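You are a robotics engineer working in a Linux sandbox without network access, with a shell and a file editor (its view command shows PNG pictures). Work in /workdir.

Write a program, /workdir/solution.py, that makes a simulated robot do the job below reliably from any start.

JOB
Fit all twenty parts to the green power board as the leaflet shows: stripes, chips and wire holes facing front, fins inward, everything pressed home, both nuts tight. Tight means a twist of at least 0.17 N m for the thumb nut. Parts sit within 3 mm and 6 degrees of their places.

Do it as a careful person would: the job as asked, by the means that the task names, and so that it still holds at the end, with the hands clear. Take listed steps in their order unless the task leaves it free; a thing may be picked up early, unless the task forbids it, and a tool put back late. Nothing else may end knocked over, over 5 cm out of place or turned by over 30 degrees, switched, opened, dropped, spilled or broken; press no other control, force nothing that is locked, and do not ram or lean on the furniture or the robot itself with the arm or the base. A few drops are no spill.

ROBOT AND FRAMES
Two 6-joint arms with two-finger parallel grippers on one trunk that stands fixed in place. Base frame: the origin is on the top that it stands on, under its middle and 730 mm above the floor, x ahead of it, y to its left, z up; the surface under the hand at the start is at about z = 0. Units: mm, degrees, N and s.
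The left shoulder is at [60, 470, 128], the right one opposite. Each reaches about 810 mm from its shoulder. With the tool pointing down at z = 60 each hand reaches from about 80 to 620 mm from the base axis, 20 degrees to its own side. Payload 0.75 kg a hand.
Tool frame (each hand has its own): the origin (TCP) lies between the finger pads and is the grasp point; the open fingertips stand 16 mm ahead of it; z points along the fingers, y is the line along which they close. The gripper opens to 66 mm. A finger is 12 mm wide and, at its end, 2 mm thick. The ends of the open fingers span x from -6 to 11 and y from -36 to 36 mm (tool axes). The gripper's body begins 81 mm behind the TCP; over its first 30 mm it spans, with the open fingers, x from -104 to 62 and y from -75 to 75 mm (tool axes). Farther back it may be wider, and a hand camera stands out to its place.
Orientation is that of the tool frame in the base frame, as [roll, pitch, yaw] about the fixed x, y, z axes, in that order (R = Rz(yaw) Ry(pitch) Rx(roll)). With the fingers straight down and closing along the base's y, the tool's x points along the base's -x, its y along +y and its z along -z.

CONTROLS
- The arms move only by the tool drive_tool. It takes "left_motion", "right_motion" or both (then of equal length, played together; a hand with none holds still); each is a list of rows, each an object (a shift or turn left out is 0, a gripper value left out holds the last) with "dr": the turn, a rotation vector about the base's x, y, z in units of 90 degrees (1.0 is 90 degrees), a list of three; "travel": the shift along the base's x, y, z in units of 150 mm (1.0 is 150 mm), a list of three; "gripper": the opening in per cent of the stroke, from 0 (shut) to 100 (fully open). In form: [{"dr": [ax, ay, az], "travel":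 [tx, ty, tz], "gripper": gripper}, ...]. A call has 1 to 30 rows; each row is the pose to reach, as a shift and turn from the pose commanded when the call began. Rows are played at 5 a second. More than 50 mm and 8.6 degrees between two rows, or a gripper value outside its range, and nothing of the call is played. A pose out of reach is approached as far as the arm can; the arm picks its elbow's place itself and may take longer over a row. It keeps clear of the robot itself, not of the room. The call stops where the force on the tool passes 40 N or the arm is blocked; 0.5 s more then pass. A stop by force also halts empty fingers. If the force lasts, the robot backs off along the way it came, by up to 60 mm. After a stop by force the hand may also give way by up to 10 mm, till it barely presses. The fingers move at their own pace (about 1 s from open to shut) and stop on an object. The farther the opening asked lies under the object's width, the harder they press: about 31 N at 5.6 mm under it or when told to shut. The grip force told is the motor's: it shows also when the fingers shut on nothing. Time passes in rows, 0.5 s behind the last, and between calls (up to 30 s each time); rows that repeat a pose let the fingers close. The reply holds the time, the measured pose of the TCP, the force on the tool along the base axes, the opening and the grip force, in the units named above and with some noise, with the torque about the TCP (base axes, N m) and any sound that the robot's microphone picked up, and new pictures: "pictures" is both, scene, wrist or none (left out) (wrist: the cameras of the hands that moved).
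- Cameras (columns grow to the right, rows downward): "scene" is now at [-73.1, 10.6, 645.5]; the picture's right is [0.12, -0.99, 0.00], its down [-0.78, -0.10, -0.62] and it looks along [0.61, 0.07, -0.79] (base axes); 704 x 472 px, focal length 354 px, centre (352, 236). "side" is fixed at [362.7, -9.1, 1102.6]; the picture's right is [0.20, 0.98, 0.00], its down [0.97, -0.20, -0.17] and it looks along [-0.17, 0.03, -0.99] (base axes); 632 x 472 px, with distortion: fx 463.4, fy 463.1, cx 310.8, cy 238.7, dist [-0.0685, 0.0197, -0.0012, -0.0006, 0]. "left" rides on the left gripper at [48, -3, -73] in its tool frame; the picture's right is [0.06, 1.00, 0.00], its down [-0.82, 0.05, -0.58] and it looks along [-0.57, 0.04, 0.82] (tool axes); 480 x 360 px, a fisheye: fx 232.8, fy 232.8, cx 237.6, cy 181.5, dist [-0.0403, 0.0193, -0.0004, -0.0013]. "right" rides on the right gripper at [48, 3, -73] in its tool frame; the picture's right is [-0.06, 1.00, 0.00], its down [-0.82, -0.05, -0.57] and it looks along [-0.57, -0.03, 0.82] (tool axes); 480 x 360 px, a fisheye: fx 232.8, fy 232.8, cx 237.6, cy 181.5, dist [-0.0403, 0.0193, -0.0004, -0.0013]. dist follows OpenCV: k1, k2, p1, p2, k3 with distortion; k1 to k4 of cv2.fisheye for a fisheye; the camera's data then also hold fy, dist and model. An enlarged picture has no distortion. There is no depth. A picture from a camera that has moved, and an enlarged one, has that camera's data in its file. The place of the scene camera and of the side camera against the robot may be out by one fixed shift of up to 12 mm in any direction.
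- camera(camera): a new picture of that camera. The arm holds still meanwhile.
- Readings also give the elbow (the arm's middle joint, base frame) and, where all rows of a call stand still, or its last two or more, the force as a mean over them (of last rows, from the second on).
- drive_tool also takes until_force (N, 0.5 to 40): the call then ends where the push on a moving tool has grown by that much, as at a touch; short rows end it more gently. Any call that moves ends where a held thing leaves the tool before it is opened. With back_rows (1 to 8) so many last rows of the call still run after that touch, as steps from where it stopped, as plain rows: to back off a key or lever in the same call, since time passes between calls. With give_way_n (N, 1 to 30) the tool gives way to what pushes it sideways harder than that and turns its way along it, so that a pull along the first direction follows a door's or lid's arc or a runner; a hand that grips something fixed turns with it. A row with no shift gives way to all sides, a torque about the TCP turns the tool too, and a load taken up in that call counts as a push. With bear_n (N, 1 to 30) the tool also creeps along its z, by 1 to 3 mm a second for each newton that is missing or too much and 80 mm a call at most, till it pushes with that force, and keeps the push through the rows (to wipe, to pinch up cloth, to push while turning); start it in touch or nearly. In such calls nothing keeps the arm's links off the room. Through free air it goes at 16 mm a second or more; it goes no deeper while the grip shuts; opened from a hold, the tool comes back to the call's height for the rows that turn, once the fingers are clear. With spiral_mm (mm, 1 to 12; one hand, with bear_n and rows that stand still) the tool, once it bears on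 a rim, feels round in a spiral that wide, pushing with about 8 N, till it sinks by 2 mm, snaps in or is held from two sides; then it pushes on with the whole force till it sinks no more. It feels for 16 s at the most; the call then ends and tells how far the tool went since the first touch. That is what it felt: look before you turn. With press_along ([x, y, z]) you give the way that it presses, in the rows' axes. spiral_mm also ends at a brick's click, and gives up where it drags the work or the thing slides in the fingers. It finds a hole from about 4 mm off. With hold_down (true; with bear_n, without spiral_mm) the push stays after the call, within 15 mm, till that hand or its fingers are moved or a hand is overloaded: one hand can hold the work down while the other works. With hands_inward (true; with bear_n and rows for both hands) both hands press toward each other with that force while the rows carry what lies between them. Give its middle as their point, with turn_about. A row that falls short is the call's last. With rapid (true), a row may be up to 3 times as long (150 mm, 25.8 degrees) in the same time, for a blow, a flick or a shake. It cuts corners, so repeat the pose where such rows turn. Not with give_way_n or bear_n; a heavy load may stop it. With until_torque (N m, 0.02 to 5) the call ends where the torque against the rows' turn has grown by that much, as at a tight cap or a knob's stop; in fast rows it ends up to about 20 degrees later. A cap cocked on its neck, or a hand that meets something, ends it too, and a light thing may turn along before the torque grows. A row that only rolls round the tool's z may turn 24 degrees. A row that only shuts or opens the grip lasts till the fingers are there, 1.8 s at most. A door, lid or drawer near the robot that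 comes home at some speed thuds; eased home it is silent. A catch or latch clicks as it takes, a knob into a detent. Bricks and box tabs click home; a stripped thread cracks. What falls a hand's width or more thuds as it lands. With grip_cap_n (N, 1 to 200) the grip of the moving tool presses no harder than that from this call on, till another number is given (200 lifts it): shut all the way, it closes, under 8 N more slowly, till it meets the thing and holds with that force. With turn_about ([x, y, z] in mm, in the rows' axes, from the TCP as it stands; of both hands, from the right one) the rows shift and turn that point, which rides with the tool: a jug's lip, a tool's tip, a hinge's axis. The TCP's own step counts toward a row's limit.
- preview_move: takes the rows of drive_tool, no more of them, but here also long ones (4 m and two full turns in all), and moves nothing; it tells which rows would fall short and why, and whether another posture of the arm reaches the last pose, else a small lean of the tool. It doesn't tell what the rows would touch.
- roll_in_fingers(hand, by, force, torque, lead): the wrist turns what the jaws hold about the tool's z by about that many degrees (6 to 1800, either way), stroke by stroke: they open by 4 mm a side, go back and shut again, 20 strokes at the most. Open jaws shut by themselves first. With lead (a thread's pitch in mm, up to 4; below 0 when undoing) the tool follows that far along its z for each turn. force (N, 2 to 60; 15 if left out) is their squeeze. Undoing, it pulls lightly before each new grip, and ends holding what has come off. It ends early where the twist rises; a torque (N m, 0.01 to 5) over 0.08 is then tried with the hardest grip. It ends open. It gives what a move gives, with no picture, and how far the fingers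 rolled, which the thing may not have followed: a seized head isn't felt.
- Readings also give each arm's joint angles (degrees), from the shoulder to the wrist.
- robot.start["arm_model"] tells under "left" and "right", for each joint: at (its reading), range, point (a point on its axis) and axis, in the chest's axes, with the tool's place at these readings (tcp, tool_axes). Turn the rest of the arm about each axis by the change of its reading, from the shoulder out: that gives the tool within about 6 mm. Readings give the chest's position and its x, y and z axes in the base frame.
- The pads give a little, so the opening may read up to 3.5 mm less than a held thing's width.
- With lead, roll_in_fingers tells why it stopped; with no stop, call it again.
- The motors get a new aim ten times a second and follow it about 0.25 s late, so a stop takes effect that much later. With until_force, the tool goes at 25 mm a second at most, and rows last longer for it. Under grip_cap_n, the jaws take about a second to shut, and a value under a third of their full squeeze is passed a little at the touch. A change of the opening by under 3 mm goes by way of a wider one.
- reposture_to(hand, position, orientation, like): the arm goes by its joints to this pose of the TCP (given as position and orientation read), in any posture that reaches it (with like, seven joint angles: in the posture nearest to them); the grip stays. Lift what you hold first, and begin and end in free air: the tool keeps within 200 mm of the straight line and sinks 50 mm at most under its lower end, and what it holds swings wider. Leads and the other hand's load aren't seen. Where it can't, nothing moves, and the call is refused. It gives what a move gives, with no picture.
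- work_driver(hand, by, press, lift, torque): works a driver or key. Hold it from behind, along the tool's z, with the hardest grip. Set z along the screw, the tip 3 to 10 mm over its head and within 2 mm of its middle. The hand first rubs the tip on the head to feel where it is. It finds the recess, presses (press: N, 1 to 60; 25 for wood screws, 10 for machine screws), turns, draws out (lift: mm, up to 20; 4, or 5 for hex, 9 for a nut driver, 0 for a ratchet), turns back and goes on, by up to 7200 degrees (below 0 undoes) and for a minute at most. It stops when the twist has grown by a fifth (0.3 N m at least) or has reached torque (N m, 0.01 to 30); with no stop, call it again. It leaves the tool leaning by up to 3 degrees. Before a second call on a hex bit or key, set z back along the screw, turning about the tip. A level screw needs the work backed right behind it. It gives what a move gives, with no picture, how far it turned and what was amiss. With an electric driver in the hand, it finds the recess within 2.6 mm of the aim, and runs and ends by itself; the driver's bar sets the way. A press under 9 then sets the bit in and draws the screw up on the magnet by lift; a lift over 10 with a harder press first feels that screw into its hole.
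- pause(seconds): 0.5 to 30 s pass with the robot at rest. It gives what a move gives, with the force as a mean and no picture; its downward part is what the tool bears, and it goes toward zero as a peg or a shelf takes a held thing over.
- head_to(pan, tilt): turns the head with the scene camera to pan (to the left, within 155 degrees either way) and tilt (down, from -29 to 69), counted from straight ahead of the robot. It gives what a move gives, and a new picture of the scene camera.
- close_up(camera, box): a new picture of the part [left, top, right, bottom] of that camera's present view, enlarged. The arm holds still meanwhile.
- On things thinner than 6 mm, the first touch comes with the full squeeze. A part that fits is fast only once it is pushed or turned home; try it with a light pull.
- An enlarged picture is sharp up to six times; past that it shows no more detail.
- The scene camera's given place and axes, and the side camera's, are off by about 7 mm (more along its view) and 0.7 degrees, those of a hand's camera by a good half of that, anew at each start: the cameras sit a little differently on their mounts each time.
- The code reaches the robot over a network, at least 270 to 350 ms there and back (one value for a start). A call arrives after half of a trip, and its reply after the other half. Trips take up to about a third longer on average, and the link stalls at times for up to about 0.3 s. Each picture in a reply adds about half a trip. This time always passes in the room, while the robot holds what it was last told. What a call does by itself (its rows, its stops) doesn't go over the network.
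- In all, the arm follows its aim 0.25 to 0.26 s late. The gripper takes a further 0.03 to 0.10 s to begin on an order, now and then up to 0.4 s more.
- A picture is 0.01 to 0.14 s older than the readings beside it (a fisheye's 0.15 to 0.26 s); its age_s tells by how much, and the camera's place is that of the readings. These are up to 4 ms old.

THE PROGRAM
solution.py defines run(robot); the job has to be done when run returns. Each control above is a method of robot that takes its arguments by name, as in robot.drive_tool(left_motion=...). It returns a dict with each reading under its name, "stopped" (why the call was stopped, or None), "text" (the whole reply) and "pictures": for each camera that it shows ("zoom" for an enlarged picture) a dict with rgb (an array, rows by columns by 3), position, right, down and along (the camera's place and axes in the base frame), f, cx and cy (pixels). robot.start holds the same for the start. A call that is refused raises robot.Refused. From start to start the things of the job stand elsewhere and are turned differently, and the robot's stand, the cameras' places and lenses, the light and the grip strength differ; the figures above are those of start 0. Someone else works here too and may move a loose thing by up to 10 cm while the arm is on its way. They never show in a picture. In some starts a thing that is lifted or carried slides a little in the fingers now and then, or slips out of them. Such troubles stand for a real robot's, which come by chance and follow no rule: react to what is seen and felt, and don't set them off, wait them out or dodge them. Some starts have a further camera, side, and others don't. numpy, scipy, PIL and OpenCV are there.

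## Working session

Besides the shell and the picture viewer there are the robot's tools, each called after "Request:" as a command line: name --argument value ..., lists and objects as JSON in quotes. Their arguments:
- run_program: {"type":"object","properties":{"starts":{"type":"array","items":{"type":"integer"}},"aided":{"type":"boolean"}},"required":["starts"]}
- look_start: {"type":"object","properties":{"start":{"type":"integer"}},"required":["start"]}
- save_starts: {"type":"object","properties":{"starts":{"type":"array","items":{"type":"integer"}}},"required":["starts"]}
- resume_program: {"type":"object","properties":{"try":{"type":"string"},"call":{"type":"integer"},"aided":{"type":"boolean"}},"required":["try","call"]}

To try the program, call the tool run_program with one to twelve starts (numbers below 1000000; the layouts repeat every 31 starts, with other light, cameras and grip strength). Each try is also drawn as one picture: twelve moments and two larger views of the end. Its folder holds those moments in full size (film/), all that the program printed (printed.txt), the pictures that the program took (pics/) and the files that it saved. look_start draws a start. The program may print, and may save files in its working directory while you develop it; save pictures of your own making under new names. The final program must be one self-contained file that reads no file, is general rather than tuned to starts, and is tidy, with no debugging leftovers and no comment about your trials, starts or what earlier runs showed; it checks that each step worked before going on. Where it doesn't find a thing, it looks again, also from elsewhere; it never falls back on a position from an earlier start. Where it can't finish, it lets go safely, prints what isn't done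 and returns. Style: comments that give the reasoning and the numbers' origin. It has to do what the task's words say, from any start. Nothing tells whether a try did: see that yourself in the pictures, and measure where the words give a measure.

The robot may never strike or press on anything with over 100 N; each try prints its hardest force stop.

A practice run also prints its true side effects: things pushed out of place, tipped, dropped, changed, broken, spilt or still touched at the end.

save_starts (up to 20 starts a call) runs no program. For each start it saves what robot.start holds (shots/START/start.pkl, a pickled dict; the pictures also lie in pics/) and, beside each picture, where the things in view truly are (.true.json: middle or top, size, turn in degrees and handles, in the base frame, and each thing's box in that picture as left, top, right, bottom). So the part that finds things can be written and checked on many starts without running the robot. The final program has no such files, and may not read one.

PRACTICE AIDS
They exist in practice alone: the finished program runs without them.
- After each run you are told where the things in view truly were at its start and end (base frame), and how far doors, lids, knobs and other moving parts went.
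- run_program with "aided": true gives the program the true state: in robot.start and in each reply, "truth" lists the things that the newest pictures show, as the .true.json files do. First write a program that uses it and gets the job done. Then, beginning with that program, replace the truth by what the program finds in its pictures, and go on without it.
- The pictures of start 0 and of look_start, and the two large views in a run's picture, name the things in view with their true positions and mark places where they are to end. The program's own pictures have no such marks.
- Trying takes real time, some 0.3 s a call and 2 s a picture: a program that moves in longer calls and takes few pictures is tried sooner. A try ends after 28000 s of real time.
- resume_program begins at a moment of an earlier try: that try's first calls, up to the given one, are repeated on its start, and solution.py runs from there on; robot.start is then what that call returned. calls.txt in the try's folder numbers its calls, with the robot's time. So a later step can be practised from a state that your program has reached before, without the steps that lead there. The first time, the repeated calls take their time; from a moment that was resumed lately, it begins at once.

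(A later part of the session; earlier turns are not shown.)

```bash
cd /workdir; cat src/f_job.py src/z_dbg.py exp/full.py
```

```text
# ------------------------------------------------------------------------------------------------
# The job. All poses are in one world frame: the base frame as the head's camera sees it, levelled
# on the board.
# ------------------------------------------------------------------------------------------------

CLEAR = 108.0              # height at which things cross the table; the highest part ends at 90
ROLL = 150.0               # how far the wrist rolls either way in a stroke; its stops lie at 175
TIGHT = 0.34               # N m: twice the twist asked for, since the reading holds the wrist's friction too


def raised(T, by):
    return pose(z=by) @ T


def corners(shape, T, margin=0.0):
    low, high = shape.points.min(0) - margin, shape.points.max(0) + margin
    return apply(T, list(itertools.product(*zip(low, high))))


class Job:
    def __init__(self, robot):
        self.link = Link(robot)
        self.arms = {side: Arm(self.link, side) for side in ('left', 'right')}
        self.parts = kit()
        self.board, self.board_T = Shape(board()), None
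        self.mats = {'left': Shape(mat(125, 122.5)), 'right': Shape(mat(100, 110))}
        self.mat_T = {}
        self.head = self.eye = None

    def dump(self):  #DBG
        return dict(arms={s: {k: v for k, v in a.__dict__.items() if k not in ('link', 'held')} for s, a in self.arms.items()}, held={s: a.held and ([p.shape for p in self.parts].index(a.held[0]), a.held[1]) for s, a in self.arms.items()}, parts=[(p.T, p.state) for p in self.parts], rest={k: getattr(self, k) for k in ('board_T', 'mat_T', 'head', 'eye')}, n=DBG.n)  #DBG

    # What stands where

    def on_mat(self, side, but=None):
        return [(self.mats[side], self.mat_T[side])] + [
            (p.shape, p.T) for p in self.parts if p.side == side and p.state == 'loose' and p is not but]

    def on_board(self, but=None):
        return [(self.board, self.board_T)] + [
            (p.shape.blank, p.T) for p in self.parts if p.state == 'fitted' and p is not but]

    def head_view(self, points):
        """An enlarged picture of the head's camera that holds the points."""
        p = apply(inv(self.eye), points)
        pixels = self.head['f'] * p[:, :2] / p[:, 2:] + (self.head['cx'], self.head['cy'])
        return View(self.link.close_up('scene', pixels, self.head['size'], self.head['size'] / 6), self.eye)

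    def park(self, arm):
        """Up and outward, where the arm hides neither the board nor a mat from the head."""
        self.rise(arm)
        arm.move(pose(350, 500 if arm.side == 'left' else -500, 280) @ DOWN, opening=40)

    def survey(self):
        for arm in self.arms.values():
            self.park(arm)
            arm.measure_mount()
        picture = self.link.call('head_to', pan=0, tilt=56)['pictures']['scene']
        self.head = {k: picture[k] for k in ('f', 'cx', 'cy')} | {'size': np.array(picture['rgb'].shape[1::-1])}
        self.eye = camera_pose(picture)

        T = self.search([(self.board, np.eye(4))], pose(340, 40, BOARD_HEIGHT), 110, range(-12, 13, 4), [3, 3, 10, 1, 1, 2])
        # The head's camera errs mostly along its view, and the board is level at a known height.
        ray = T[:3, 3] - self.eye[:3, 3]
        self.board_T = pose(*(T[:3, 3] + ray * (BOARD_HEIGHT - T[2, 3]) / ray[2]), yaw_of(T))
        self.eye = self.board_T @ inv(T) @ self.eye
        for side, y in (('left', 385), ('right', -290)):
            packed = [p for p in self.parts if p.side == side]
            things = [(self.mats[side], np.eye(4))] + [(p.shape, p.rest) for p in packed]
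            T = self.search(things, pose(330, y, MAT_HEIGHT), 140, range(-48, 49, 4), [3, 3, 0.5, 0.1, 0.1, 3])
            self.mat_T[side] = pose(*T[:2, 3], MAT_HEIGHT, yaw_of(T))
            for part in packed:
                part.T = self.mat_T[side] @ part.rest
        note('board', unstep(self.board_T), {k: unstep(v) for k, v in self.mat_T.items()})  #DBG

    def search(self, things, about, reach, yaws, doubt):
        """The pose of a group of things that stands within `reach` of the pose `about`."""
        def placed(T):
            return [(shape, T @ own) for shape, own in things]

        view = self.head_view(corners(things[0][0], about, reach) * (1, 1, 0))
        for _, move in find(view, placed(about), about, reach, yaws, 3.0)[:3]:
            T = move @ about
            close = self.head_view(np.vstack([corners(shape, own, 8) for shape, own in placed(T)]))
            fit = Fit([close], placed(T), [], T, doubt)
            dbg_fit('search', fit, close)  #DBG
            if fit.quality > 0.55:
                return fit.move @ T
        raise Trouble('not found')

    # Getting about

    def lowest(self, arm, tool):
        return min(corners(shape, T)[:, 2].min() if k else (T @ TIPS)[2, 3] - 4
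                   for k, (shape, T) in enumerate(arm.carried(tool)))

    def rise(self, arm, height=CLEAR):
        tool = arm.tool()
        short = height - self.lowest(arm, tool)
        if short > 8:
            arm.move(raised(tool, short + 4), pace=25)

    def travel(self, arm, T, opening=None, height=CLEAR):
        """Up, across and down to T."""
        self.rise(arm, height)
        short = height - self.lowest(arm, T)
        if short > 8:
            arm.move(raised(T, short), opening)
            return arm.move(T, pace=25)
        return arm.move(T, opening)

    def first_bearings(self, arm):
        """Looks at the board and at the mat from high enough for any error of the readings."""
        for things, T in ((self.on_board(), self.board_T @ pose(-40, 60 if arm.side == 'left' else -60)),
                          (self.on_mat(arm.side), self.mat_T[arm.side])):
            arm.move(pose(*(T[:3, 3] + (-40, 0, 160))) @ DOWN, opening=FULL_OPENING)
            if not arm.take_bearings(things, T):
                raise Trouble('no bearings')

    # Measuring parts

    def measure_part(self, arm, part, others, T, pivot, doubt, view=None):
        """Fits a part, thought to be at T, in the given picture of the hand's camera or in a close one."""
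        tool = arm.tool()
        view = view or arm.view(apply(inv(tool), corners(part.shape, T, 4)))
        fit = Fit([view], [(part.shape, T)], others + arm.carried(tool)[:1], pivot, doubt)
        dbg_fit('part', fit, view)  #DBG
        return fit

    def measure_hold(self, arm, part, others, doubt):
        """Finds how the part sits in the fingers. It may have slid, or pivoted between them."""
        tool = arm.tool()
        T = tool @ arm.held[1]
        view = arm.view(apply(inv(tool), corners(part.shape, T, 6)))
        for doubt in (doubt, [2.5, 1, 5, 2, 6, 2], [3, 1, 6, 2, 16, 2]):
            fit = self.measure_part(arm, part, others, T, tool @ TIPS, doubt, view)
            if fit.quality > 0.55:
                arm.held = (part.shape, inv(tool) @ fit.move @ T)
                note('  hold', unstep(inv(TIPS) @ arm.held[1] @ part.planned @ TIPS))  #DBG
                return
        raise Trouble('it is not seen in the fingers')

    def sits(self, arm, part):
        """Whether the hand's camera shows the part at its place. Its holes leave it little play but in height."""
        place = self.board_T @ raised(part.place, part.stop if arm.held else 0)
        view = arm.take_bearings(self.on_board(), pose(*place[:2, 3], BOARD_HEIGHT))
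        if not view:
            raise Trouble('no bearings')
        fit = self.measure_part(arm, part, self.on_board(part), place, place, [0.5, 0.5, 2, 2, 2, 2], view)
        note('  SITS' if arm.held else 'RESULT', part.name, 'q%.2f' % fit.quality, fit.step)  #DBG
        return fit.quality > 0.55 and norm(fit.step[:2]) < 2 and fit.step[2] < 2.3 and norm(fit.step[3:]) < 5

    # Choosing a grip

    def grips(self, part):
        """The grips that suit a part both where it stands and at its place, the best first."""
        arm, place, found = self.arms[part.side], self.board_T @ part.place, []
        around = [(part.T, 14, self.on_mat(part.side, part)), (place, 8, self.on_board(part))]
        for rank, (width, frame) in enumerate(part.pinches):
            for half, lean in itertools.product((0, 180), (0,) if part.stop else (0, 8, 15, 22, 30, -8, -15, -22, -30)):
                grip = grip_at(frame @ pose(yaw=half), lean)
                joints = [arm.aim(raised(T, h) @ grip) for T in (part.T, place) for h in (0, CLEAR + 8 - T[2, 3])]
                if any(q is None for q in joints):
                    continue
                room = min(gap(apply(T @ grip, hand_skin(round(width + play))), things) for T, play, things in around)
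                # A nearly straight elbow makes the hand hard to steer; a lean tips the part when pressing.
                elbow, wrist = min(joints[0][2], joints[2][2]), max(abs(q[5]) for q in joints)
                cost = (1.5 * rank + 0.1 * abs(lean) + 2 * max(0, 5 - room) + 0.25 * max(0, 50 - elbow)
                        + 0.02 * max(0, wrist - 90))
                if room > 0 and wrist < 168:
                    found.append((cost, grip, width, (round(yaw_of(frame)) + half, lean, round(float(room), 1), round(elbow))))
        return sorted(found, key=lambda f: f[0])

    def choose_grip(self, part):
        arm = self.arms[part.side]
        for _, grip, width, tag in self.grips(part):
            if arm.clears_itself(part.T @ grip):
                note('GRIP', part.name, tag)  #DBG
                return grip, width
        raise Trouble('no grip reaches it')

    # Fine moves

    def home_in(self, arm, goal, frame, aside, tries=3):
        """Moves until `frame`, a pose in the tool frame, is within `aside` of `goal` and 2 mm of its height."""
        for _ in range(tries):
            arm.move(goal @ inv(frame), pace=12)
            miss = unstep(inv(goal) @ arm.tool() @ frame)
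            if norm(miss[:2]) < aside and abs(miss[2]) < 2:
                break

    def sight(self, arm, part):
        """Looks at the mat and at the part that is to be picked from it."""
        view = arm.take_bearings(self.on_mat(part.side), pose(*part.T[:3, 3]))
        if not view:
            raise Trouble('no bearings')
        fit = self.measure_part(arm, part, self.on_mat(part.side, part), part.T, part.T, [1.5, 1.5, 0.3, 0.2, 0.2, 2], view)
        return fit

    def pick(self, part):
        arm = self.arms[part.side]
        grip, width = self.choose_grip(part)
        part.planned = grip  #DBG
        over, opening = part.top - (grip @ TIPS)[2, 3], min(width + 14, FULL_OPENING)
        self.travel(arm, raised(part.T @ grip, over + 24), opening)
        fit = self.sight(arm, part)
        if fit.quality < 0.55:
            raise Trouble('not where it stood')
        part.T = fit.move @ part.T
        goal = pose(*(part.T @ grip @ TIPS)[:3, 3])
        frame = inv(part.T @ grip) @ goal
        self.home_in(arm, raised(goal, 9), frame, 3)
        self.sight(arm, part)
        self.home_in(arm, goal, frame, 1.3)
        arm.grip(0)
        gripped = arm.tool()
        off = unstep(inv(part.T @ grip @ TIPS) @ gripped @ TIPS) * (1, 0, 1, 0, 1, 0)
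        arm.held, part.state = (part.shape, inv(grip @ TIPS @ step(off) @ inv(TIPS))), 'held'
        note('  shut', off, 'width', width, arm.get('opening'))  #DBG
        arm.move(raised(gripped, 25), pace=8, free=False)
        self.check_hold(arm)
        # The mats are light: a part that binds in its hole takes its mat along.
        view = arm.view()
        fit = Fit([view], self.on_mat(part.side), arm.carried(arm.tool()), pose(*part.T[:3, 3]), [1.5, 1.5, 2, 0.7, 0.7, 0.7])
        dbg_fit('stayed', fit, view)  #DBG
        if fit.quality < 0.5 or norm(fit.step[:3]) > 8 or norm(fit.step[3:]) > 3.5:
            arm.move(gripped, pace=8, free=False)
            arm.grip(opening)
            arm.held, part.state = None, 'loose'
            raise Trouble('its mat came along')

    def check_hold(self, arm):
        if arm.get('opening') < 0.3:
            raise Trouble('lost from the fingers')

    def sight_place(self, arm, part, doubt):
        self.check_hold(arm)
        if not arm.take_bearings(self.on_board(), pose(*(self.board_T @ part.place)[:2, 3], BOARD_HEIGHT)):
            raise Trouble('no bearings')
        self.measure_hold(arm, part, self.on_board(), doubt)

    def bring(self, part):
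        arm, place = self.arms[part.side], self.board_T @ part.place
        self.travel(arm, raised(place, part.travel + 24) @ inv(arm.held[1]))
        self.sight_place(arm, part, [1.5, 0.8, 3, 1.5, 3, 1.5])

    def miss(self, arm, part):
        return unstep(inv(self.board_T @ part.place) @ arm.tool() @ arm.held[1])

    def sink(self, arm, part):
        """Lowers the part step by step till it is home or stands on something. Gives its height then."""
        height = self.miss(arm, part)[2]
        while True:
            goal = max(height - 7, part.stop - 1)
            arm.move(raised(self.board_T @ part.place, goal) @ inv(arm.held[1]), pace=5, free=False)
            before, height = height, self.miss(arm, part)[2]
            note('    sink', self.miss(arm, part), arm.get('force'))  #DBG
            if height < part.stop + 1 or before - height < 2 or height - goal > 4:
                return height

    def snapped(self):
        """A part snaps as it goes home, and pops if it is pulled out again."""
        return self.link.heard.rfind('snap') > self.link.heard.rfind('pop')

    def press_home(self, arm, part):
        """Presses a part that has found its holes. A clip takes 12 to 15 N, other parts next to nothing."""
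        home = raised(arm.tool(), min(0, part.stop - self.miss(arm, part)[2]))
        for force in (12, 18, 25) if part.snaps else (6, 14):
            if not self.snapped():
                arm.press(home, force, arm.held[1][:3, 3])
                note('    pressed', force, self.miss(arm, part), arm.get('mean force'), self.link.heard)  #DBG
            if self.snapped() or not part.snaps:
                arm.slacken()
                if self.snapped() or self.sits(arm, part):
                    return True
        return False

    def insert(self, part):
        arm, place = self.arms[part.side], self.board_T @ part.place
        self.link.heard = ''
        for spiral in (3, 4, 5, 4):
            self.home_in(arm, raised(place, part.travel + 8), arm.held[1], 2)
            self.sight_place(arm, part, [0.7, 0.5, 1.5, 1, 1.5, 1])
            self.home_in(arm, raised(place, part.travel + 4), arm.held[1], 0.8, 4)
            if self.sink(arm, part) > part.travel - 2.5 and not self.snapped():
                arm.drive([arm.command] * 3, bear_n=15 if part.snaps else 9, spiral_mm=spiral, press_along=[0, 0, -1])
                note('    SPIRAL', self.miss(arm, part))  #DBG
                if not self.snapped() and part.stop + 4 < self.miss(arm, part)[2] < part.travel - 2:
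                    self.sink(arm, part)
            self.check_hold(arm)
            if (self.snapped() or self.miss(arm, part)[2] < part.travel - 1.5) and self.press_home(arm, part):
                return
            note('    RETRY')  #DBG
            arm.move(raised(arm.tool(), part.travel + 12 - self.miss(arm, part)[2]), pace=6, free=False)
            self.sight_place(arm, part, [1.5, 0.8, 3, 1.5, 3, 1.5])
        raise Trouble('would not go in')

    def stroke(self, arm):
        """Turns the gripped nut as far as the wrist goes. Tells whether it became tight."""
        twist = 0.0
        while arm.joints()[5] > 8 - ROLL and arm.get('opening') > 15:
            if twist < 0.1 and not arm.roll(ROLL + arm.joints()[5], until_torque=0.15)['stopped']:
                break
            # A stop may have other causes, so the twist is read while the nut is turned on slowly.
            arm.roll(8, pace=3)
            twist, before = arm.get('ft_torque')[2], twist
            note('    twist', twist, arm.joints()[5], arm.get('opening'))  #DBG
            if min(twist, before) > TIGHT:
                return True
        return False

    def screw(self, part):
        """Runs the nut down with strokes of the wrist. The robot's own rolling wanders off so low a nut."""
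        arm, place = self.arms[part.side], self.board_T @ part.place
        height, arm.held = part.stop, None
        for _ in range(16):
            tight = self.stroke(arm)
            arm.slacken(opening=34)
            if not tight:
                arm.roll(arm.joints()[5] - ROLL)
            view = arm.take_bearings(self.on_board(), pose(*place[:2, 3], BOARD_HEIGHT))
            T = raised(place, height)
            fit = self.measure_part(arm, part, self.on_board(), T, T, [0.3, 0.3, 1.5, 0.5, 0.5, 0.1], view)
            height += fit.step[2]
            note('    nut at %.2f' % height, tight)  #DBG
            if tight and height < 1.2:
                return
            # The nut has to lie on the wrist's axis, which passes a little beside the fingertips' middle.
            goal = pose(*apply(place, (0, 0, height + 6.5)), yaw_of(arm.tool() @ DOWN))
            self.home_in(arm, goal, pose(z=TIPS[2, 3]) @ DOWN, 1.2, 4)
            arm.grip(0)
            arm.slacken()
        raise Trouble('would not screw down')

    def let_go(self, part):
        arm, part.T = self.arms[part.side], self.board_T @ part.place
        if arm.held:
            arm.grip(min(arm.get('opening') + 9, FULL_OPENING))
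        arm.held, part.state = None, 'fitted'
        arm.move(raised(arm.tool(), part.T[2, 3] + part.top + 12 - (arm.tool() @ TIPS)[2, 3]), pace=10, free=False)
        if not self.sits(arm, part):
            raise Trouble('it does not sit right')
import pickle as _pk, time as _tm
from PIL import Image as _Im, ImageDraw as _Dr
np.set_printoptions(precision=2, suppress=True, linewidth=200)
class DBG:
    data = []; n = 0; pics = 0; t = 0.0; save = True; log = open('log.txt', 'w')
def note(*a):
    print(DBG.n, '%.0fs' % DBG.t, *a, file=DBG.log, flush=True)
def dbg_call(name, kw, r):
    DBG.n += 1; DBG.t = r.get('time_s', DBG.t)
    if name in ('close_up', 'camera', 'head_to', 'preview_move'):
        if r.get('heard'): note('   heard', r['heard'])
        return
    h = kw.get('hand') or ('left' if 'left_motion' in kw else 'right')
    opts = {k: v for k, v in kw.items() if not k.endswith('_motion')}
    note('  ', name[:5], h[0], len(kw.get(h + '_motion', [])), opts or '', r[h + '_position'], 'F', r[h + '_force'], 'o', r[h + '_opening'], r[h + '_gripper_force'], r['stopped'] or '', *[f'{k}={v}' for k, v in r.items() if not k.startswith(('left_', 'right_', 'chest', 'head', 'text', 'time_s', 'stopped', 'pictures')) and 'joints allow' not in k], *([r[h + '_mean force']] if h + '_mean force' in r and 'bear_n' in kw else []))
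def dbg_fit(tag, fit, view, extra=''):
    note('  fit', tag, 'q%.2f' % fit.quality, fit.count, fit.step, extra if len(extra) else '', '+-', fit.error)
    if DBG.save:
        _pk.dump(dict(T=view.T, f=view.f, centre=view.centre, traces=[(t.pixels.astype(np.float32)) for t in getattr(fit, 'traces', [])], borne=getattr(fit, 'borne', None), rgb=cv2.imencode('.jpg', view.raw[..., ::-1], [1, 93])[1]), open(f'f{DBG.n:04d}_{tag}.pkl', 'wb'))
def dbg_state(tag, obj):
    link = obj.link; robot = link.robot; link.robot = None; pics = link.reading.get('pictures'); rd = link.reading
    link.reading = {k: v for k, v in rd.items() if k != 'pictures'}
    try: _pk.dump(obj.dump(), open(f's{DBG.n:04d}_{tag}.state', 'wb'))
    finally: link.robot = robot; link.reading = rd
IDS = {(386, 355): 0, (288, 387): 1, (282, 310): 2, (288, 304): 3, (327, 318): 4, (336, 382): 5, (301, 290): 6, (281, 311): 7, (311, 281): 8, (306, 285): 9, (326, 477): 10, (300, 292): 11}
def start_id(robot):
    p = robot.start['left_position']; k = min(IDS, key=lambda k: abs(k[0] - p[0]) + abs(k[1] - p[1])); return IDS[k]
_armlog = open('arm.txt', 'w')
def dbg_arm(arm, tag=0):
    q = arm.joints(); J = arm.forward(q, True)[1]; w = np.r_[arm.get('force'), arm.get('ft_torque')]
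    tau = np.degrees(J[:3].T @ w[:3]) / 1000 + J[3:].T @ w[3:]
    print(DBG.n, int(arm.side == 'left'), tag, *np.r_[arm.commanded(), q, tau, w].round(3), file=_armlog, flush=True)
def snapshots(job):
    for arm in job.arms.values(): job.park(arm)
    for T in (job.mat_T['left'], job.board_T, job.mat_T['right']):
        v = job.head_view(apply(pose(*T[:2, 3]), [(x, y, 0) for x in (-190, 190) for y in (-200, 200)]))
        _pk.dump(dict(T=v.T, f=v.f, centre=v.centre, traces=[], borne=None, rgb=cv2.imencode('.png', v.raw[..., ::-1])[1]), open(f'f{DBG.n:04d}_head.pkl', 'wb'))
    dbg_state('head', job)


def run(robot):
    job = Job(robot)
    job.survey()
    snapshots(job)
    seen, side = set(), None
    for k, part in enumerate(job.parts):
        arm = job.arms[part.side]
        if side and side != part.side:
            job.park(job.arms[side])
        side = part.side
        dbg_state(f'before{k}', job)
        for attempt in range(3):
            try:
                if side not in seen:
                    job.first_bearings(arm); seen.add(side)
                job.pick(part)
                job.bring(part)
                job.insert(part)
                if part.stop:
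                    job.screw(part)
                job.let_go(part)
            except Trouble as e:
                note('TROUBLE', part.name, e); print('TROUBLE', DBG.n, part.name, e)
                if 'came along' in str(e): continue
                job.link.call('camera', camera=side)
                job.rise(arm)
                if arm.get('opening') > 0.3 and arm.get('gripper_force') > 5:
                    arm.move(pose(170, 60 if side == 'left' else -60, 130) @ DOWN); arm.move(pose(170, 60 if side == 'left' else -60, 50) @ DOWN); arm.grip(60)
                arm.held = None
                if part.state != 'fitted': part.state = 'lost'
                snapshots(job)
            break
    snapshots(job)
```

```bash
cd /workdir; ls dev; cat dev/lg.sh dev/off.py dev/show.py dev/res.py; ls runs/028_start38; sed -n 1,12p runs/028_start38/calls.txt | cut -c1-300
```

```text
an1.py
an2.py
an3.py
an4.py
an5.py
an6.py
an7.py
f_board.py
f_board2.py
f_board3.py
f_fing.py
f_mat.py
f_mat2.py
f_mat3.py
hold.py
hyst.py
ids.txt
kin0.py
layout.py
lg.sh
lib.py
off.py
params.json
plot.py
qual.py
reach.py
res.py
show.py
snap.py
spi.py
vis0.py
x13.py
x_b.py
x_base.py
x_fuse.py
x_leaf.py
#!/bin/bash
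# lg.sh run from to [grep -v pattern]
awk -v a=${2:-0} -v b=${3:-99999} '$1>=a && $1<=b' /workdir/runs/$1/log.txt | grep -v "${4:-  drive }" | sed -E 's/ \+- \[.*//; s/\[ +/[/g; s/ +\]/]/g; s/  +/ /g; s/([0-9]\.[0-9])[0-9]/\1/g; s/\. / /g; s/\.\]/]/g; s/ q0\.([0-9]) / q.\1 /' | cut -c1-${W:-150}
"""Offline access to saved fits of a run."""
from lib import *
import re
for _f in ('d_arm','e_kit'):
    exec(compile(open(f'/workdir/src/{_f}.py').read(),f'/workdir/src/{_f}.py','exec'))
def saved(f):
    d=pickle.load(open(f,'rb')); rgb=cv2.imdecode(d['rgb'],1)[...,::-1].copy()
    p=dict(rgb=rgb,f=d['f'],cx=d['centre'][0],cy=d['centre'][1]); v=View(p,d['T']); v.pic=p; v.name=f.split('runs/')[-1][:-4]; return v
def state(run,k):
    return pickle.load(open(glob.glob(f'/workdir/runs/{run}/s*_before{k}.state')[0],'rb'))
def vec(l): return np.array(re.search(r'\[([^\]]*)\]',l).group(1).split(),float)
def section(run,name):
    out=[];on=False
    for l in open(f'/workdir/runs/{run}/log.txt'):
        if ' GRIP ' in l: on=name in l
        if on: out.append(l)
    return out
import sys,pickle,cv2,numpy as np,os
from PIL import Image,ImageDraw
def im(f,scale=1,gamma=.7,marks=True):
    d=pickle.load(open(f,'rb'));rgb=cv2.imdecode(d['rgb'],1)[...,::-1]
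    I=Image.fromarray((255*(rgb/255)**gamma).astype(np.uint8)).resize((int(rgb.shape[1]*scale),int(rgb.shape[0]*scale)),Image.BICUBIC);D=ImageDraw.Draw(I)
    if marks and d['traces'] and d['borne'] is not None:
        for p,k in zip(np.vstack(d['traces'])*scale,d['borne']): D.rectangle([p[0]-.9,p[1]-.9,p[0]+.3,p[1]+.3],fill=(0,255,255) if k else (255,0,0))
    if rgb.shape[0]==rgb.shape[1]: I=I.rotate(180)
    ImageDraw.Draw(I).text((2,2),os.path.basename(f)[:-4],fill=(255,255,0));return I
if __name__=='__main__':
    import glob
    from lib import sheet
    run=sys.argv[1];sc=float(sys.argv[2])
    sheet([im(f,sc,marks=not os.environ.get('RAW')) for n in sys.argv[3:] for f in sorted(glob.glob(f'/workdir/runs/{run}/f{int(n):04d}_*.pkl'))[-1:]],width=int(os.environ.get('W',1500)))
import sys,re,glob,os
import numpy as np
run=sys.argv[1]
rows={}
for d in sorted(glob.glob(f'/workdir/runs/{run}_start*'),key=lambda s:int(s.split('start')[-1])):
    s=int(d.split('start')[-1])
    if not os.path.exists(d+'/log.txt'): continue
    for l in open(d+'/log.txt'):
        m=re.match(r'(\d+) \d+s RESULT (.*) q([\d.]+) \[(.*)\]',l)
        if m:
            v=np.array(m.group(4).split(),float); q=float(m.group(3))
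            bad=q<0.55 or np.hypot(*v[:2])>1.3 or abs(v[2])>1 or np.abs(v[3:]).max()>2.5
            rows.setdefault(m.group(2),[]).append((s,m.group(1),q,v,bad))
for k,r in rows.items():
    ok=[x for x in r if not x[4]]
    print(k,len(ok),'q%.2f-%.2f'%(min(x[2] for x in ok),max(x[2] for x in ok)) if ok else '', 'mean',np.mean([x[3] for x in ok],0).round(1) if ok else '','sd',np.std([x[3] for x in ok],0).round(1) if ok else '')
    for x in r:
        if x[4]: print('     s%d n%s q%.2f'%x[:3],x[3].round(1))
arm.txt
calls.txt
f0003_mount.pkl
f0005_mount.pkl
f0008_mount.pkl
f0010_mount.pkl
f0013_search.pkl
f0015_search.pkl
f0017_search.pkl
f0020_head.pkl
f0021_head.pkl
f0022_head.pkl
f0024_bearings.pkl
f0026_bearings.pkl
f0030_bearings.pkl
f0030_part.pkl
f0033_bearings.pkl
f0033_part.pkl
f0038_stayed.pkl
f0042_bearings.pkl
f0043_part.pkl
f0046_bearings.pkl
f0047_part.pkl
f0055_bearings.pkl
f0055_part.pkl
f0058_bearings.pkl
f0058_part.pkl
f0063_bearings.pkl
f0063_part.pkl
f0065_bearings.pkl
f0065_part.pkl
f0069_stayed.pkl
f0073_bearings.pkl
f0074_part.pkl
f0076_bearings.pkl
f0077_part.pkl
f0083_bearings.pkl
f0083_part.pkl
f0086_bearings.pkl
f0086_part.pkl
f0090_bearings.pkl
f0092_bearings.pkl
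f0096_bearings.pkl
f0096_part.pkl
f0098_bearings.pkl
f0098_part.pkl
f0104_stayed.pkl
f0108_bearings.pkl
f0109_part.pkl
f0111_bearings.pkl
f0112_part.pkl
f0118_bearings.pkl
f0118_part.pkl
f0121_bearings.pkl
f0121_part.pkl
f0126_bearings.pkl
f0126_part.pkl
f0128_bearings.pkl
f0128_part.pkl
f0132_stayed.pkl
f0136_bearings.pkl
f0137_part.pkl
f0139_bearings.pkl
f0140_part.pkl
f0147_bearings.pkl
f0147_part.pkl
f0150_bearings.pkl
f0150_part.pkl
f0156_bearings.pkl
f0156_part.pkl
f0158_bearings.pkl
f0158_part.pkl
f0162_stayed.pkl
f0166_bearings.pkl
f0167_part.pkl
f0169_bearings.pkl
f0170_part.pkl
f0178_bearings.pkl
f0178_part.pkl
f0183_bearings.pkl
f0183_part.pkl
f0185_bearings.pkl
f0185_part.pkl
f0190_stayed.pkl
f0194_bearings.pkl
f0195_part.pkl
f0197_bearings.pkl
f0198_part.pkl
f0206_bearings.pkl
f0206_part.pkl
f0210_bearings.pkl
f0210_part.pkl
f0212_bearings.pkl
f0212_part.pkl
f0216_stayed.pkl
f0220_bearings.pkl
f0221_part.pkl
f0223_bearings.pkl
f0224_part.pkl
f0231_bearings.pkl
f0231_part.pkl
f0234_bearings.pkl
f0234_part.pkl
f0238_bearings.pkl
f0238_part.pkl
f0240_bearings.pkl
f0240_part.pkl
f0245_stayed.pkl
f0249_bearings.pkl
f0250_part.pkl
f0254_bearings.pkl
f0255_part.pkl
f0262_bearings.pkl
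f0262_part.pkl
f0265_bearings.pkl
f0265_part.pkl
f0271_bearings.pkl
f0271_part.pkl
f0275_bearings.pkl
f0275_part.pkl
f0279_stayed.pkl
f0283_bearings.pkl
f0284_part.pkl
f0286_bearings.pkl
f0287_part.pkl
f0294_bearings.pkl
f0294_part.pkl
f0297_bearings.pkl
f0297_part.pkl
f0305_bearings.pkl
f0305_part.pkl
f0307_bearings.pkl
f0307_part.pkl
f0311_stayed.pkl
f0315_bearings.pkl
f0316_part.pkl
f0318_bearings.pkl
f0319_part.pkl
f0325_bearings.pkl
f0325_part.pkl
f0328_bearings.pkl
f0328_part.pkl
f0332_bearings.pkl
f0332_part.pkl
f0334_bearings.pkl
f0334_part.pkl
f0338_stayed.pkl
f0343_bearings.pkl
f0344_part.pkl
f0348_bearings.pkl
f0349_part.pkl
f0356_bearings.pkl
f0356_part.pkl
f0359_bearings.pkl
f0359_part.pkl
f0363_bearings.pkl
f0363_part.pkl
f0365_bearings.pkl
f0365_part.pkl
f0370_stayed.pkl
f0373_bearings.pkl
f0374_part.pkl
f0376_bearings.pkl
f0377_part.pkl
f0386_bearings.pkl
f0386_part.pkl
f0389_bearings.pkl
f0389_part.pkl
f0394_bearings.pkl
f0394_part.pkl
f0396_bearings.pkl
f0396_part.pkl
f0400_stayed.pkl
f0403_bearings.pkl
f0404_part.pkl
f0406_bearings.pkl
f0407_part.pkl
f0415_bearings.pkl
f0415_part.pkl
f0419_bearings.pkl
f0419_part.pkl
f0426_bearings.pkl
f0426_part.pkl
f0433_bearings.pkl
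f0433_part.pkl
f0441_bearings.pkl
f0441_part.pkl
f0448_bearings.pkl
f0448_part.pkl
f0455_bearings.pkl
f0455_part.pkl
f0462_bearings.pkl
f0462_part.pkl
f0476_bearings.pkl
f0476_part.pkl
f0478_bearings.pkl
f0478_part.pkl
f0484_bearings.pkl
f0484_part.pkl
f0486_bearings.pkl
f0486_part.pkl
f0490_stayed.pkl
f0493_bearings.pkl
f0494_part.pkl
f0496_bearings.pkl
f0497_part.pkl
f0504_bearings.pkl
f0504_part.pkl
f0508_bearings.pkl
f0508_part.pkl
f0515_bearings.pkl
f0515_part.pkl
f0523_bearings.pkl
f0523_part.pkl
f0532_bearings.pkl
f0532_part.pkl
f0539_bearings.pkl
f0539_part.pkl
f0547_bearings.pkl
f0547_part.pkl
f0554_bearings.pkl
f0554_part.pkl
f0566_bearings.pkl
f0566_part.pkl
f0582_bearings.pkl
f0582_part.pkl
f0595_bearings.pkl
f0595_part.pkl
f0611_bearings.pkl
f0611_part.pkl
f0628_bearings.pkl
f0628_part.pkl
f0630_bearings.pkl
f0630_part.pkl
f0636_bearings.pkl
f0636_part.pkl
f0638_bearings.pkl
f0638_part.pkl
f0642_stayed.pkl
f0646_bearings.pkl
f0647_part.pkl
f0649_bearings.pkl
f0650_part.pkl
f0659_bearings.pkl
f0659_part.pkl
f0665_bearings.pkl
f0665_part.pkl
f0667_bearings.pkl
f0667_part.pkl
f0672_stayed.pkl
f0677_bearings.pkl
f0678_part.pkl
f0680_bearings.pkl
f0681_part.pkl
f0691_bearings.pkl
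f0691_part.pkl
f0697_bearings.pkl
f0697_part.pkl
f0699_bearings.pkl
f0699_part.pkl
f0703_stayed.pkl
f0707_bearings.pkl
f0708_part.pkl
f0710_bearings.pkl
f0711_part.pkl
f0719_bearings.pkl
f0719_part.pkl
f0744_bearings.pkl
f0744_part.pkl
f0746_bearings.pkl
f0746_part.pkl
f0750_stayed.pkl
f0754_bearings.pkl
f0755_part.pkl
f0757_bearings.pkl
f0758_part.pkl
f0769_bearings.pkl
f0770_part.pkl
f0773_bearings.pkl
f0774_part.pkl
f0784_bearings.pkl
f0784_part.pkl
f0790_bearings.pkl
f0790_part.pkl
f0792_bearings.pkl
f0792_part.pkl
f0796_stayed.pkl
f0801_bearings.pkl
f0802_part.pkl
f0804_bearings.pkl
f0805_part.pkl
f0814_bearings.pkl
f0814_part.pkl
f0818_bearings.pkl
f0818_part.pkl
f0820_bearings.pkl
f0820_part.pkl
f0824_stayed.pkl
f0828_bearings.pkl
f0829_part.pkl
f0831_bearings.pkl
f0832_part.pkl
f0841_bearings.pkl
f0841_part.pkl
f0845_head.pkl
f0846_head.pkl
f0847_head.pkl
film
film.png
log.txt
pics
printed.txt
s0022_before0.state
s0022_head.state
s0058_before1.state
s0088_before2.state
s0121_before3.state
s0152_before4.state
s0178_before5.state
s0206_before6.state
s0234_before7.state
s0268_before8.state
s0297_before9.state
s0328_before10.state
s0359_before11.state
s0389_before12.state
s0478_before13.state
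s0630_before14.state
s0659_before15.state
s0691_before16.state
s0719_before17.state
s0786_before18.state
s0814_before19.state
s0847_head.state
solution.py
1 2.5 s drive_tool
2 3.5 s drive_tool
3 3.8 s close_up
4 5.2 s drive_tool
5 5.5 s close_up
6 7.3 s drive_tool
7 8.3 s drive_tool
8 8.6 s close_up
9 9.9 s drive_tool
10 10.2 s close_up
11 11.8 s head_to
12 12.2 s close_up
```

```bash
cd /workdir; grep -n -i "force\|blocked\|stopp" runs/028_start38/log.txt | grep -v "until_torque\|bear_n" | cut -c1-260 | head -20; echo; grep -n -i "force\|blocked\|stopp" runs/028_start35/log.txt | grep -v "until_torque\|bear_n" | cut -c1-260 | head
```

```text
1015:565 847s    drive l 14  [371.1, 137.0, 97.7] F [-2.9, 4.2, -2.1] o 37.1 0.0 stopped in row 8 (left hand): the force on the tool passed its limit at 60 N (the readings are from after the stop); the commanded pose is now the measured one stops so far=1, the
1022:569 852s    drive l 4  [371.0, 132.7, 99.9] F [0.5, -0.8, 2.9] o 34.9 0.2 stopped in row 4 (left hand): the force on the tool passed its limit at 42 N (the readings are from after the stop); the commanded pose is now the measured one stops so far=2, the h
1025:571 855s    drive l 4  [370.8, 132.3, 100.1] F [-0.2, 0.7, 3.4] o 34.9 0.4 stopped in row 4 (left hand): the force on the tool passed its limit at 41 N (the readings are from after the stop); the commanded pose is now the measured one stops so far=3, the 
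1030:574 858s    drive l 1  [364.3, 129.2, 99.4] F [-0.9, 1.5, -1.3] o 29.4 0.0 stopped in row 1 (left hand): the force on the tool passed its limit at 52 N (the readings are from after the stop); the commanded pose is now the measured one stops so far=4, the 
1040:581 870s    drive l 15  [370.1, 144.0, 98.2] F [-3.7, 4.7, -1.1] o 33.9 0.1 stopped in row 10 (left hand): the force on the tool passed its limit at 59 N (the readings are from after the stop); the commanded pose is now the measured one stops so far=5, th
1045:584 874s    drive l 5  [369.6, 142.2, 99.0] F [1.1, -1.6, 3.5] o 33.9 0.1 stopped in row 5 (left hand): the force on the tool passed its limit at 45 N (the readings are from after the stop); the commanded pose is now the measured one stops so far=6, the h
1048:586 876s    drive l 5  [370.3, 140.9, 99.5] F [2.5, 0.1, 7.4] o 32.0 0.1 stopped in row 5 (left hand): the force on the tool passed its limit at 45 N (the readings are from after the stop); the commanded pose is now the measured one stops so far=7, the ha
1051:588 879s    drive l 4  [368.9, 139.5, 99.7] F [2.8, -3.0, 0.6] o 26.2 0.0 stopped in row 4 (left hand): the force on the tool passed its limit at 48 N (the readings are from after the stop); the commanded pose is now the measured one stops so far=8, the h
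1054:590 882s    drive l 4  [368.4, 138.5, 99.9] F [1.5, 0.7, 6.7] o 26.2 0.2 stopped in row 4 (left hand): the force on the tool passed its limit at 50 N (the readings are from after the stop); the commanded pose is now the measured one stops so far=9, the ha
1064:597 892s    drive l 5  [334.3, 125.5, 102.7] F [-4.2, 4.2, 3.4] o 33.9 0.0 stopped in row 5 (left hand): the force on the tool passed its limit at 49 N (the readings are from after the stop); the commanded pose is now the measured one stops so far=10, the
1067:599 894s    drive l 5  [333.3, 113.6, 100.2] F [1.5, -3.0, 4.6] o 29.8 0.1 stopped in row 5 (left hand): the force on the tool passed its limit at 46 N (the readings are from after the stop); the commanded pose is now the measured one stops so far=11, the

997:544 784s    drive l 3  [363.5, 48.4, 97.6] F [3.8, -6.7, 5.6] o 0.0 25.4 stopped in row 3 (left hand): the held thing left the tool; the commanded pose is now the measured one
1015:556 799s    drive l 3  [363.2, 49.7, 95.6] F [1.0, -0.1, 6.9] o 4.4 32.8 stopped in row 3 (left hand): the force on the tool passed its limit at 47 N (the readings are from after the stop); the commanded pose is now the measured one stops so far=1, the ha
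1018:558 802s    drive l 19  [363.2, 50.1, 96.1] F [-3.4, 6.9, -7.0] o 4.4 33.2 stopped in row 5 (left hand): the force on the tool passed its limit at 45 N (the readings are from after the stop); the commanded pose is now the measured one stops so far=2, the 
1021:560 805s    drive l 18  [362.8, 50.6, 96.2] F [-3.4, 5.7, -7.2] o 4.4 32.9 stopped in row 6 (left hand): the force on the tool passed its limit at 44 N (the readings are from after the stop); the commanded pose is now the measured one stops so far=3, the 
```

```bash
cd /workdir; W=190 dev/lg.sh 028_start38 500 602 "xxxx" | sed -E 's/stopped in row ([0-9]+) \(left hand\): the force on the tool passed its limit at ([0-9]+) N.*/STOP row \1 \2 N/' | head -120
```

```text
500 727s drive l 3 [365.8, 111.0, 100.6] F [1.2, -1.6, 3.6] o 21.8 33.2 
500 727s moved [0.7 0.8 0.3 -0.1 -0.0 0.0] sag [0.0 1.3 0.3 -0.1 0.0 0.1] 
500 727s sink [1.1 0.0 7.9 -0.1 0.0 0.0] [1.2 -1.6 3.6]
501 728s drive l 3 [365.6, 110.6, 97.2] F [0.4, -0.1, 8.0] o 21.8 33.4 
501 728s moved [0.9 0.4 1.0 -0.1 0.0 0.0] sag [0.0 1.3 0.3 -0.1 0.0 0.1] 
501 728s sink [0.9 -0.3 4.5 -0.0 0.1 0.0] [0.4 -0.1 8]
502 730s drive l 4 [365.7, 110.6, 97.1] F [-1.4, 0.1, 15.3] o 21.8 32.9 
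502 730s pressed 6 [0.9 -0.4 4.4 -0.2 0.2 0.0] [-0.3 0.4 15.5] 
503 732s drive l 4 [365.6, 110.5, 97.1] F [-2.7, 2.3, -1.5] o 21.8 32.9 
504 732s fit bearings q.8 320 [0.4 -0.3 -0.1 -0.1 0.1 -0.0] [0.4 -0.3 -0.1 -0.1 0.1 -0.0]
504 732s fit part q.8 57 [0.2 -0.2 0 0.3 0.2 0.1] 
504 732s SITS left thumb nut q.8 [0.2 -0.2 0 0.3 0.2 0.1]
505 735s drive l 8 {'until_torque': 0.1} [362.2, 113.6, 97.0] F [-6.7, 6.3, 3.7] o 20.5 32.7 
506 737s drive l 3 [363.2, 112.5, 97.2] F [1.7, -1.7, 0.1] o 34.2 0.0 
507 741s drive l 15 [362.3, 113.7, 97.7] F [1.3, -0.6, 0.3] o 34.2 0.1 
508 741s fit bearings q.8 321 [0.5 0.9 1.9 0.1 -0.4 -0.0] [0.5 0.9 1.9 0.1 -0.4 -0.0]
508 741s fit part q1.0 47 [-0.0 -0.6 -1.4 0.3 0.0 0] 
508 741s nut at 3.0 False
509 742s drive l 2 [362.8, 115.6, 99.2] F [7.5, -9.1, 0.8] o 34.2 0.0 
509 742s moved [-0.1 -0.7 -0.4 0.2 0.0 0.1] sag [-0.0 1.4 0.2 0.0 0.0 0.0] 
510 744s drive l 1 [361.9, 116.0, 99.1] F [6.8, -7.4, 0.9] o 21.8 33.7 
511 745s drive l 3 [361.9, 116.0, 99.1] F [0.6, -1.2, -0.6] o 21.8 32.7 
512 750s drive l 15 {'until_torque': 0.1} [360.6, 114.3, 99.0] F [0.1, -0.5, -1.2] o 21.4 33.3 
513 751s drive l 3 [360.5, 114.5, 99.0] F [2.6, -3.7, 0.3] o 34.6 0.1 
514 755s drive l 15 [360.5, 113.9, 99.2] F [1.7, -2.1, -0.9] o 34.6 0.1 
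515 755s fit bearings q.8 333 [-0.0 -0.6 -0.5 0.1 -0.0 -0.0] [-0.0 -0.6 -0.5 0.1 -0.0 -0.0]
515 755s fit part q.9 50 [0.0 -0.2 -0.0 0.1 -0.0 0] 
515 755s nut at 3.0 False
516 757s drive l 2 [360.7, 115.5, 100.3] F [-5.6, 7.1, -1.3] o 34.6 0.0 
516 757s moved [0.8 1.1 1.3 -0.0 0.0 -0.1] sag [-0.0 1.2 0.4 -0 0.0 0.0] 
517 758s drive l 2 [361.0, 114.5, 99.7] F [-3.3, 2.4, 0.3] o 34.6 0.1 
517 758s moved [-0.1 0.9 0.7 -0.0 0.2 -0.1] sag [0.0 1.1 0.6 0.0 0.0 0.0] 
518 759s drive l 1 [362.3, 113.9, 98.9] F [-6.0, 7.5, 0.0] o 21.8 33.4 
519 760s drive l 2 [362.3, 113.9, 98.9] F [-3.4, 3.8, 0.4] o 21.8 32.9 
520 764s drive l 15 {'until_torque': 0.1} [362.0, 113.6, 98.5] F [-2.3, 2.2, -0.4] o 21.8 33.1 
521 766s drive l 3 [362.4, 113.2, 98.7] F [-2.1, 2.4, -1.1] o 33.6 0.1 
522 770s drive l 15 [363.2, 112.5, 100.9] F [2.7, -4.9, 2.9] o 33.6 0.0 
523 770s fit bearings q.8 320 [0.3 0.4 0.3 -0.0 0.0 -0.0] [0.3 0.4 0.3 -0.0 0.0 -0.0]
523 770s fit part q.9 47 [-0.1 -0.3 -1.0 0.3 -0.0 -0] 
523 770s nut at 2.0 False
524 771s drive l 2 [363.9, 113.5, 100.0] F [6.4, -7.8, 0.4] o 33.6 0.0 
524 771s moved [-2.0 -1.3 1.8 -0.0 0.1 0] sag [-0.0 1.2 0.3 0.0 0.1 0.0] 
525 772s drive l 2 [363.3, 114.3, 99.1] F [6.4, -8.7, 1.4] o 33.6 0.1 
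525 772s moved [-1.1 -0.8 0.8 -0.0 0.1 0.0] sag [-0.0 1.2 0.1 0.0 0.2 0.0] 
526 774s drive l 2 [362.5, 115.4, 97.3] F [6.9, -8.9, 0.6] o 33.6 0.1 
526 774s moved [0.0 -0.2 -0.9 0.0 -0 0.0] sag [-0.0 1.3 0.1 0.1 0.2 -0.0] 
527 775s drive l 1 [362.1, 115.4, 97.2] F [5.6, -7.5, -0.1] o 20.5 33.1 
528 776s drive l 3 [362.1, 115.5, 97.2] F [2.2, -2.6, 3.0] o 20.5 33.7 
529 780s drive l 15 {'until_torque': 0.1} [360.7, 114.1, 97.0] F [1.6, -3.3, 3.5] o 20.2 32.9 
530 782s drive l 3 [361.2, 114.5, 97.1] F [0.0, -0.2, 0.1] o 34.2 0.1 
531 785s drive l 15 [360.6, 113.7, 97.2] F [0.6, -1.0, -0.1] o 34.2 0.0 
532 785s fit bearings q.8 322 [-0.4 -0.3 0.1 0.0 -0.0 0.1] [-0.4 -0.3 0.1 0.0 -0.0 0.1]
532 785s fit part q.9 51 [0.1 -0.3 -0.4 0.2 0.0 0] 
532 785s nut at 1.5 False
533 787s drive l 2 [362.5, 115.2, 97.0] F [-0.2, -1.5, -0.4] o 34.2 0.1 
533 787s moved [0.2 -0.7 -0.8 -0.0 0.1 -0.2] sag [-0.0 1.3 0.2 0.1 0.0 -0.1] 
534 788s drive l 1 [362.2, 115.0, 97.1] F [0.0, -0.5, 0.7] o 21.8 33.3 
535 789s drive l 2 [362.2, 115.1, 97.1] F [2.3, -3.1, -0.2] o 21.8 33.3 
536 793s drive l 15 {'until_torque': 0.1} [361.3, 114.2, 96.8] F [2.4, -1.7, 0.2] o 21.4 33.8 
537 795s drive l 3 [361.4, 114.3, 96.9] F [-1.5, 1.2, -1.4] o 34.6 0.0 
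538 798s drive l 15 [361.0, 114.4, 96.9] F [2.7, -3.3, 1.2] o 34.6 0.1 
539 798s fit bearings q.7 327 [-0.0 0.4 -0.2 -0.1 -0.0 0.0] [-0.0 0.4 -0.2 -0.1 -0.0 0.0]
539 798s fit part q.9 53 [0.1 -0.5 -0.8 0.3 0.1 -0] 
539 798s nut at 0.6 False
540 800s drive l 2 [359.9, 116.1, 92.9] F [6.1, -7.7, 0.4] o 34.6 0.1 
540 800s moved [0.8 1.6 -3.8 0.1 -0.2 -0.0] sag [-0.0 1.3 0.5 0.1 -0.0 -0.1] 
541 801s drive l 2 [361.2, 115.5, 95.4] F [-0.9, 0.0, -4.8] o 34.6 0.0 
541 801s moved [0.1 0.4 -1.3 -0.0 -0.0 -0.1] sag [0.0 1.3 0.6 0.1 -0.1 -0.1] 
542 803s drive l 1 [362.0, 115.9, 95.9] F [0.6, -0.2, -7.0] o 21.8 33.4 
543 804s drive l 3 [362.1, 116.0, 95.9] F [0.1, -1.5, 1.1] o 21.8 32.7 
544 809s drive l 15 {'until_torque': 0.1} [362.1, 113.6, 96.0] F [0.4, -0.8, -0.1] o 20.2 33.2 
545 810s drive l 3 [362.7, 114.1, 97.7] F [-0.7, 1.4, -0.8] o 34.2 0.0 
546 814s drive l 15 [363.4, 113.1, 98.1] F [0.7, -0.4, 0.2] o 34.2 0.1 
547 814s fit bearings q.8 310 [0.4 -0.3 0.0 -0.1 -0 0.0] [0.4 -0.3 0.0 -0.1 -0 0.0]
547 814s fit part q.9 50 [0.1 -0.6 -0.6 0.3 0.0 0] 
547 814s nut at 0.0 False
548 816s drive l 2 [362.4, 114.5, 96.7] F [6.8, -8.1, 0.8] o 34.2 0.1 
548 816s moved [-0.8 -0.1 0.6 -0.3 0.0 0.3] sag [0.0 1.3 0.5 -0.0 -0.2 0.1] 
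549 817s drive l 1 [362.1, 114.9, 96.7] F [3.3, -4.3, -2.7] o 21.8 32.6 
550 818s drive l 2 [362.1, 114.9, 96.7] F [-1.8, 2.3, -0.2] o 21.8 33.1 
551 822s drive l 15 {'until_torque': 0.1} [361.5, 114.0, 96.7] F [-1.7, 0.2, -0.1] o 21.4 32.6 
552 824s drive l 3 [361.7, 114.7, 96.8] F [-2.5, 2.9, -2.1] o 34.2 0.0 
553 827s drive l 15 [362.9, 114.5, 97.5] F [-3.0, 2.8, -2.3] o 34.2 0.1 
554 827s fit bearings q.8 323 [0.1 -0.0 0.2 0.1 0.0 0.0] [0.1 -0.0 0.2 0.1 0.0 0.0]
554 827s fit part q.8 56 [-0.0 -0.4 -0.8 0.2 -0 0] 
554 827s nut at -0.8 False
555 829s drive l 2 [363.3, 115.5, 97.1] F [-0.4, 1.5, 1.2] o 34.2 0.1 
555 829s moved [0.2 -1.1 1.6 -0.2 0.1 0.2] sag [0.0 1.2 0.5 -0.0 -0.2 0.2] 
556 830s drive l 1 [361.8, 115.1, 97.0] F [-0.7, -0.3, 6.1] o 21.8 33.1 
557 832s drive l 3 [361.7, 115.1, 97.0] F [-0.7, 2.8, -6.2] o 21.8 32.9 
558 835s drive l 16 {'until_torque': 0.1} [364.1, 115.9, 97.0] F [3.1, -1.4, -0.2] o 20.5 32.8 stopped in row 14 (left hand): the torque grew by the amount asked; the commanded pose is now t
559 837s drive l 3 [364.1, 115.9, 97.1] F [1.7, -0.6, -0.4] o 20.2 32.7 
559 837s twist 0.2 -80.7722476592007 20.2
560 838s drive l 3 [365.1, 116.5, 97.2] F [-0.4, 1.5, -5.8] o 20.5 33.0 
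560 838s twist 0.2 -88.8183880048483 20.5
561 839s drive l 3 [367.0, 116.6, 97.2] F [4.2, -2.2, -6.5] o 19.5 32.7 
561 839s twist 0.0 -97.6018031228332 19.5
562 841s drive l 3 {'until_torque': 0.1} [376.2, 117.0, 98.3] F [3.7, 1.1, -2.2] o 0.0 15.2 stopped in row 3 (left hand): the torque grew by the amount asked; the commanded pose is now the m
563 842s drive l 3 [376.2, 116.9, 98.4] F [4.1, -1.2, -2.3] o 0.0 24.3 
563 842s twist 0.0 -129.6066676882726 0.0
564 844s drive l 3 [373.8, 115.1, 98.0] F [3.3, -4.0, 1.7] o 33.9 0.0 
565 847s drive l 14 [371.1, 137.0, 97.7] F [-2.9, 4.2, -2.1] o 37.1 0.0 STOP row 8 60 N
566 847s fit bearings q.8 402 [-0.2 0.0 -0.7 0.1 0.2 0.1] [-0.2 0.0 -0.7 0.1 0.2 0.1]
566 847s fit part q.8 45 [0.2 -0 -0.1 -0.0 0.1 -0] 
566 847s nut at -0.9 False
567 848s repos l 0 {'hand': 'left', 'position': [372.775661811731, 135.2466026526024, 110.725696867272], 'orientation': [176.5046064887187, -1.587790953229558, 119.583888607851], 'like': [48
568 850s drive l 4 [370.9, 132.6, 99.9] F [-14.0, 31.9, 8.6] o 34.2 0.1 stops so far=1, the hardest at 60 N
568 850s moved [-14.0 16.5 5.8 1.3 2.1 -0.4] sag [-0.2 0.9 0.8 -0.3 0.0 -0.0] 
569 852s drive l 4 [371.0, 132.7, 99.9] F [0.5, -0.8, 2.9] o 34.9 0.2 STOP row 4 42 N
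569 852s moved [-14.1 16.6 5.7 1.2 2.5 -0.8] sag [-0.2 0.9 0.8 -0.3 0.0 -0.0] 
570 853s repos l 0 {'hand': 'left', 'position': [371.497439586992, 127.005430509093, 111.7690505150541], 'orientation': [177.7537011765333, -2.82296503553999, 118.7114112996649], 'like': [48
571 855s drive l 4 [370.8, 132.3, 100.1] F [-0.2, 0.7, 3.4] o 34.9 0.4 STOP row 4 41 N
571 855s moved [-13.9 16.2 5.9 1.1 2.6 -0.7] sag [-0.2 0.9 0.8 -0.3 0.0 -0.0] 
572 856s repos l 0 {'hand': 'left', 'position': [371.2617986955176, 126.6749318464471, 111.9532488830492], 'orientation': [177.7042682275854, -2.921117806937305, 118.8028123768743], 'like': 
573 857s drive l 4 [369.8, 130.8, 99.8] F [-7.4, 26.6, 22.6] o 34.2 0.0 stops so far=3, the hardest at 60 N
573 857s moved [-13.0 14.7 5.7 0.9 2.4 -1.0] sag [-0.5 0.6 0.8 -0.6 0.3 -0.3] 
574 858s drive l 1 [364.3, 129.2, 99.4] F [-0.9, 1.5, -1.3] o 29.4 0.0 STOP row 1 52 N
575 860s drive l 2 [364.4, 129.3, 99.5] F [-0.6, 0.2, 0.2] o 29.4 0.1 stops so far=4, the hardest at 60 N
576 862s drive l 7 {'until_torque': 0.1} [377.2, 130.1, 97.1] F [1.1, -1.0, 1.0] o 29.4 0.0 stopped in row 7 (left hand): the torque grew by the amount asked; the commanded pose is now the m
577 863s drive l 3 [377.9, 130.9, 97.4] F [4.5, -2.5, 0.5] o 29.8 1.3 stops so far=4, the hardest at 60 N
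```

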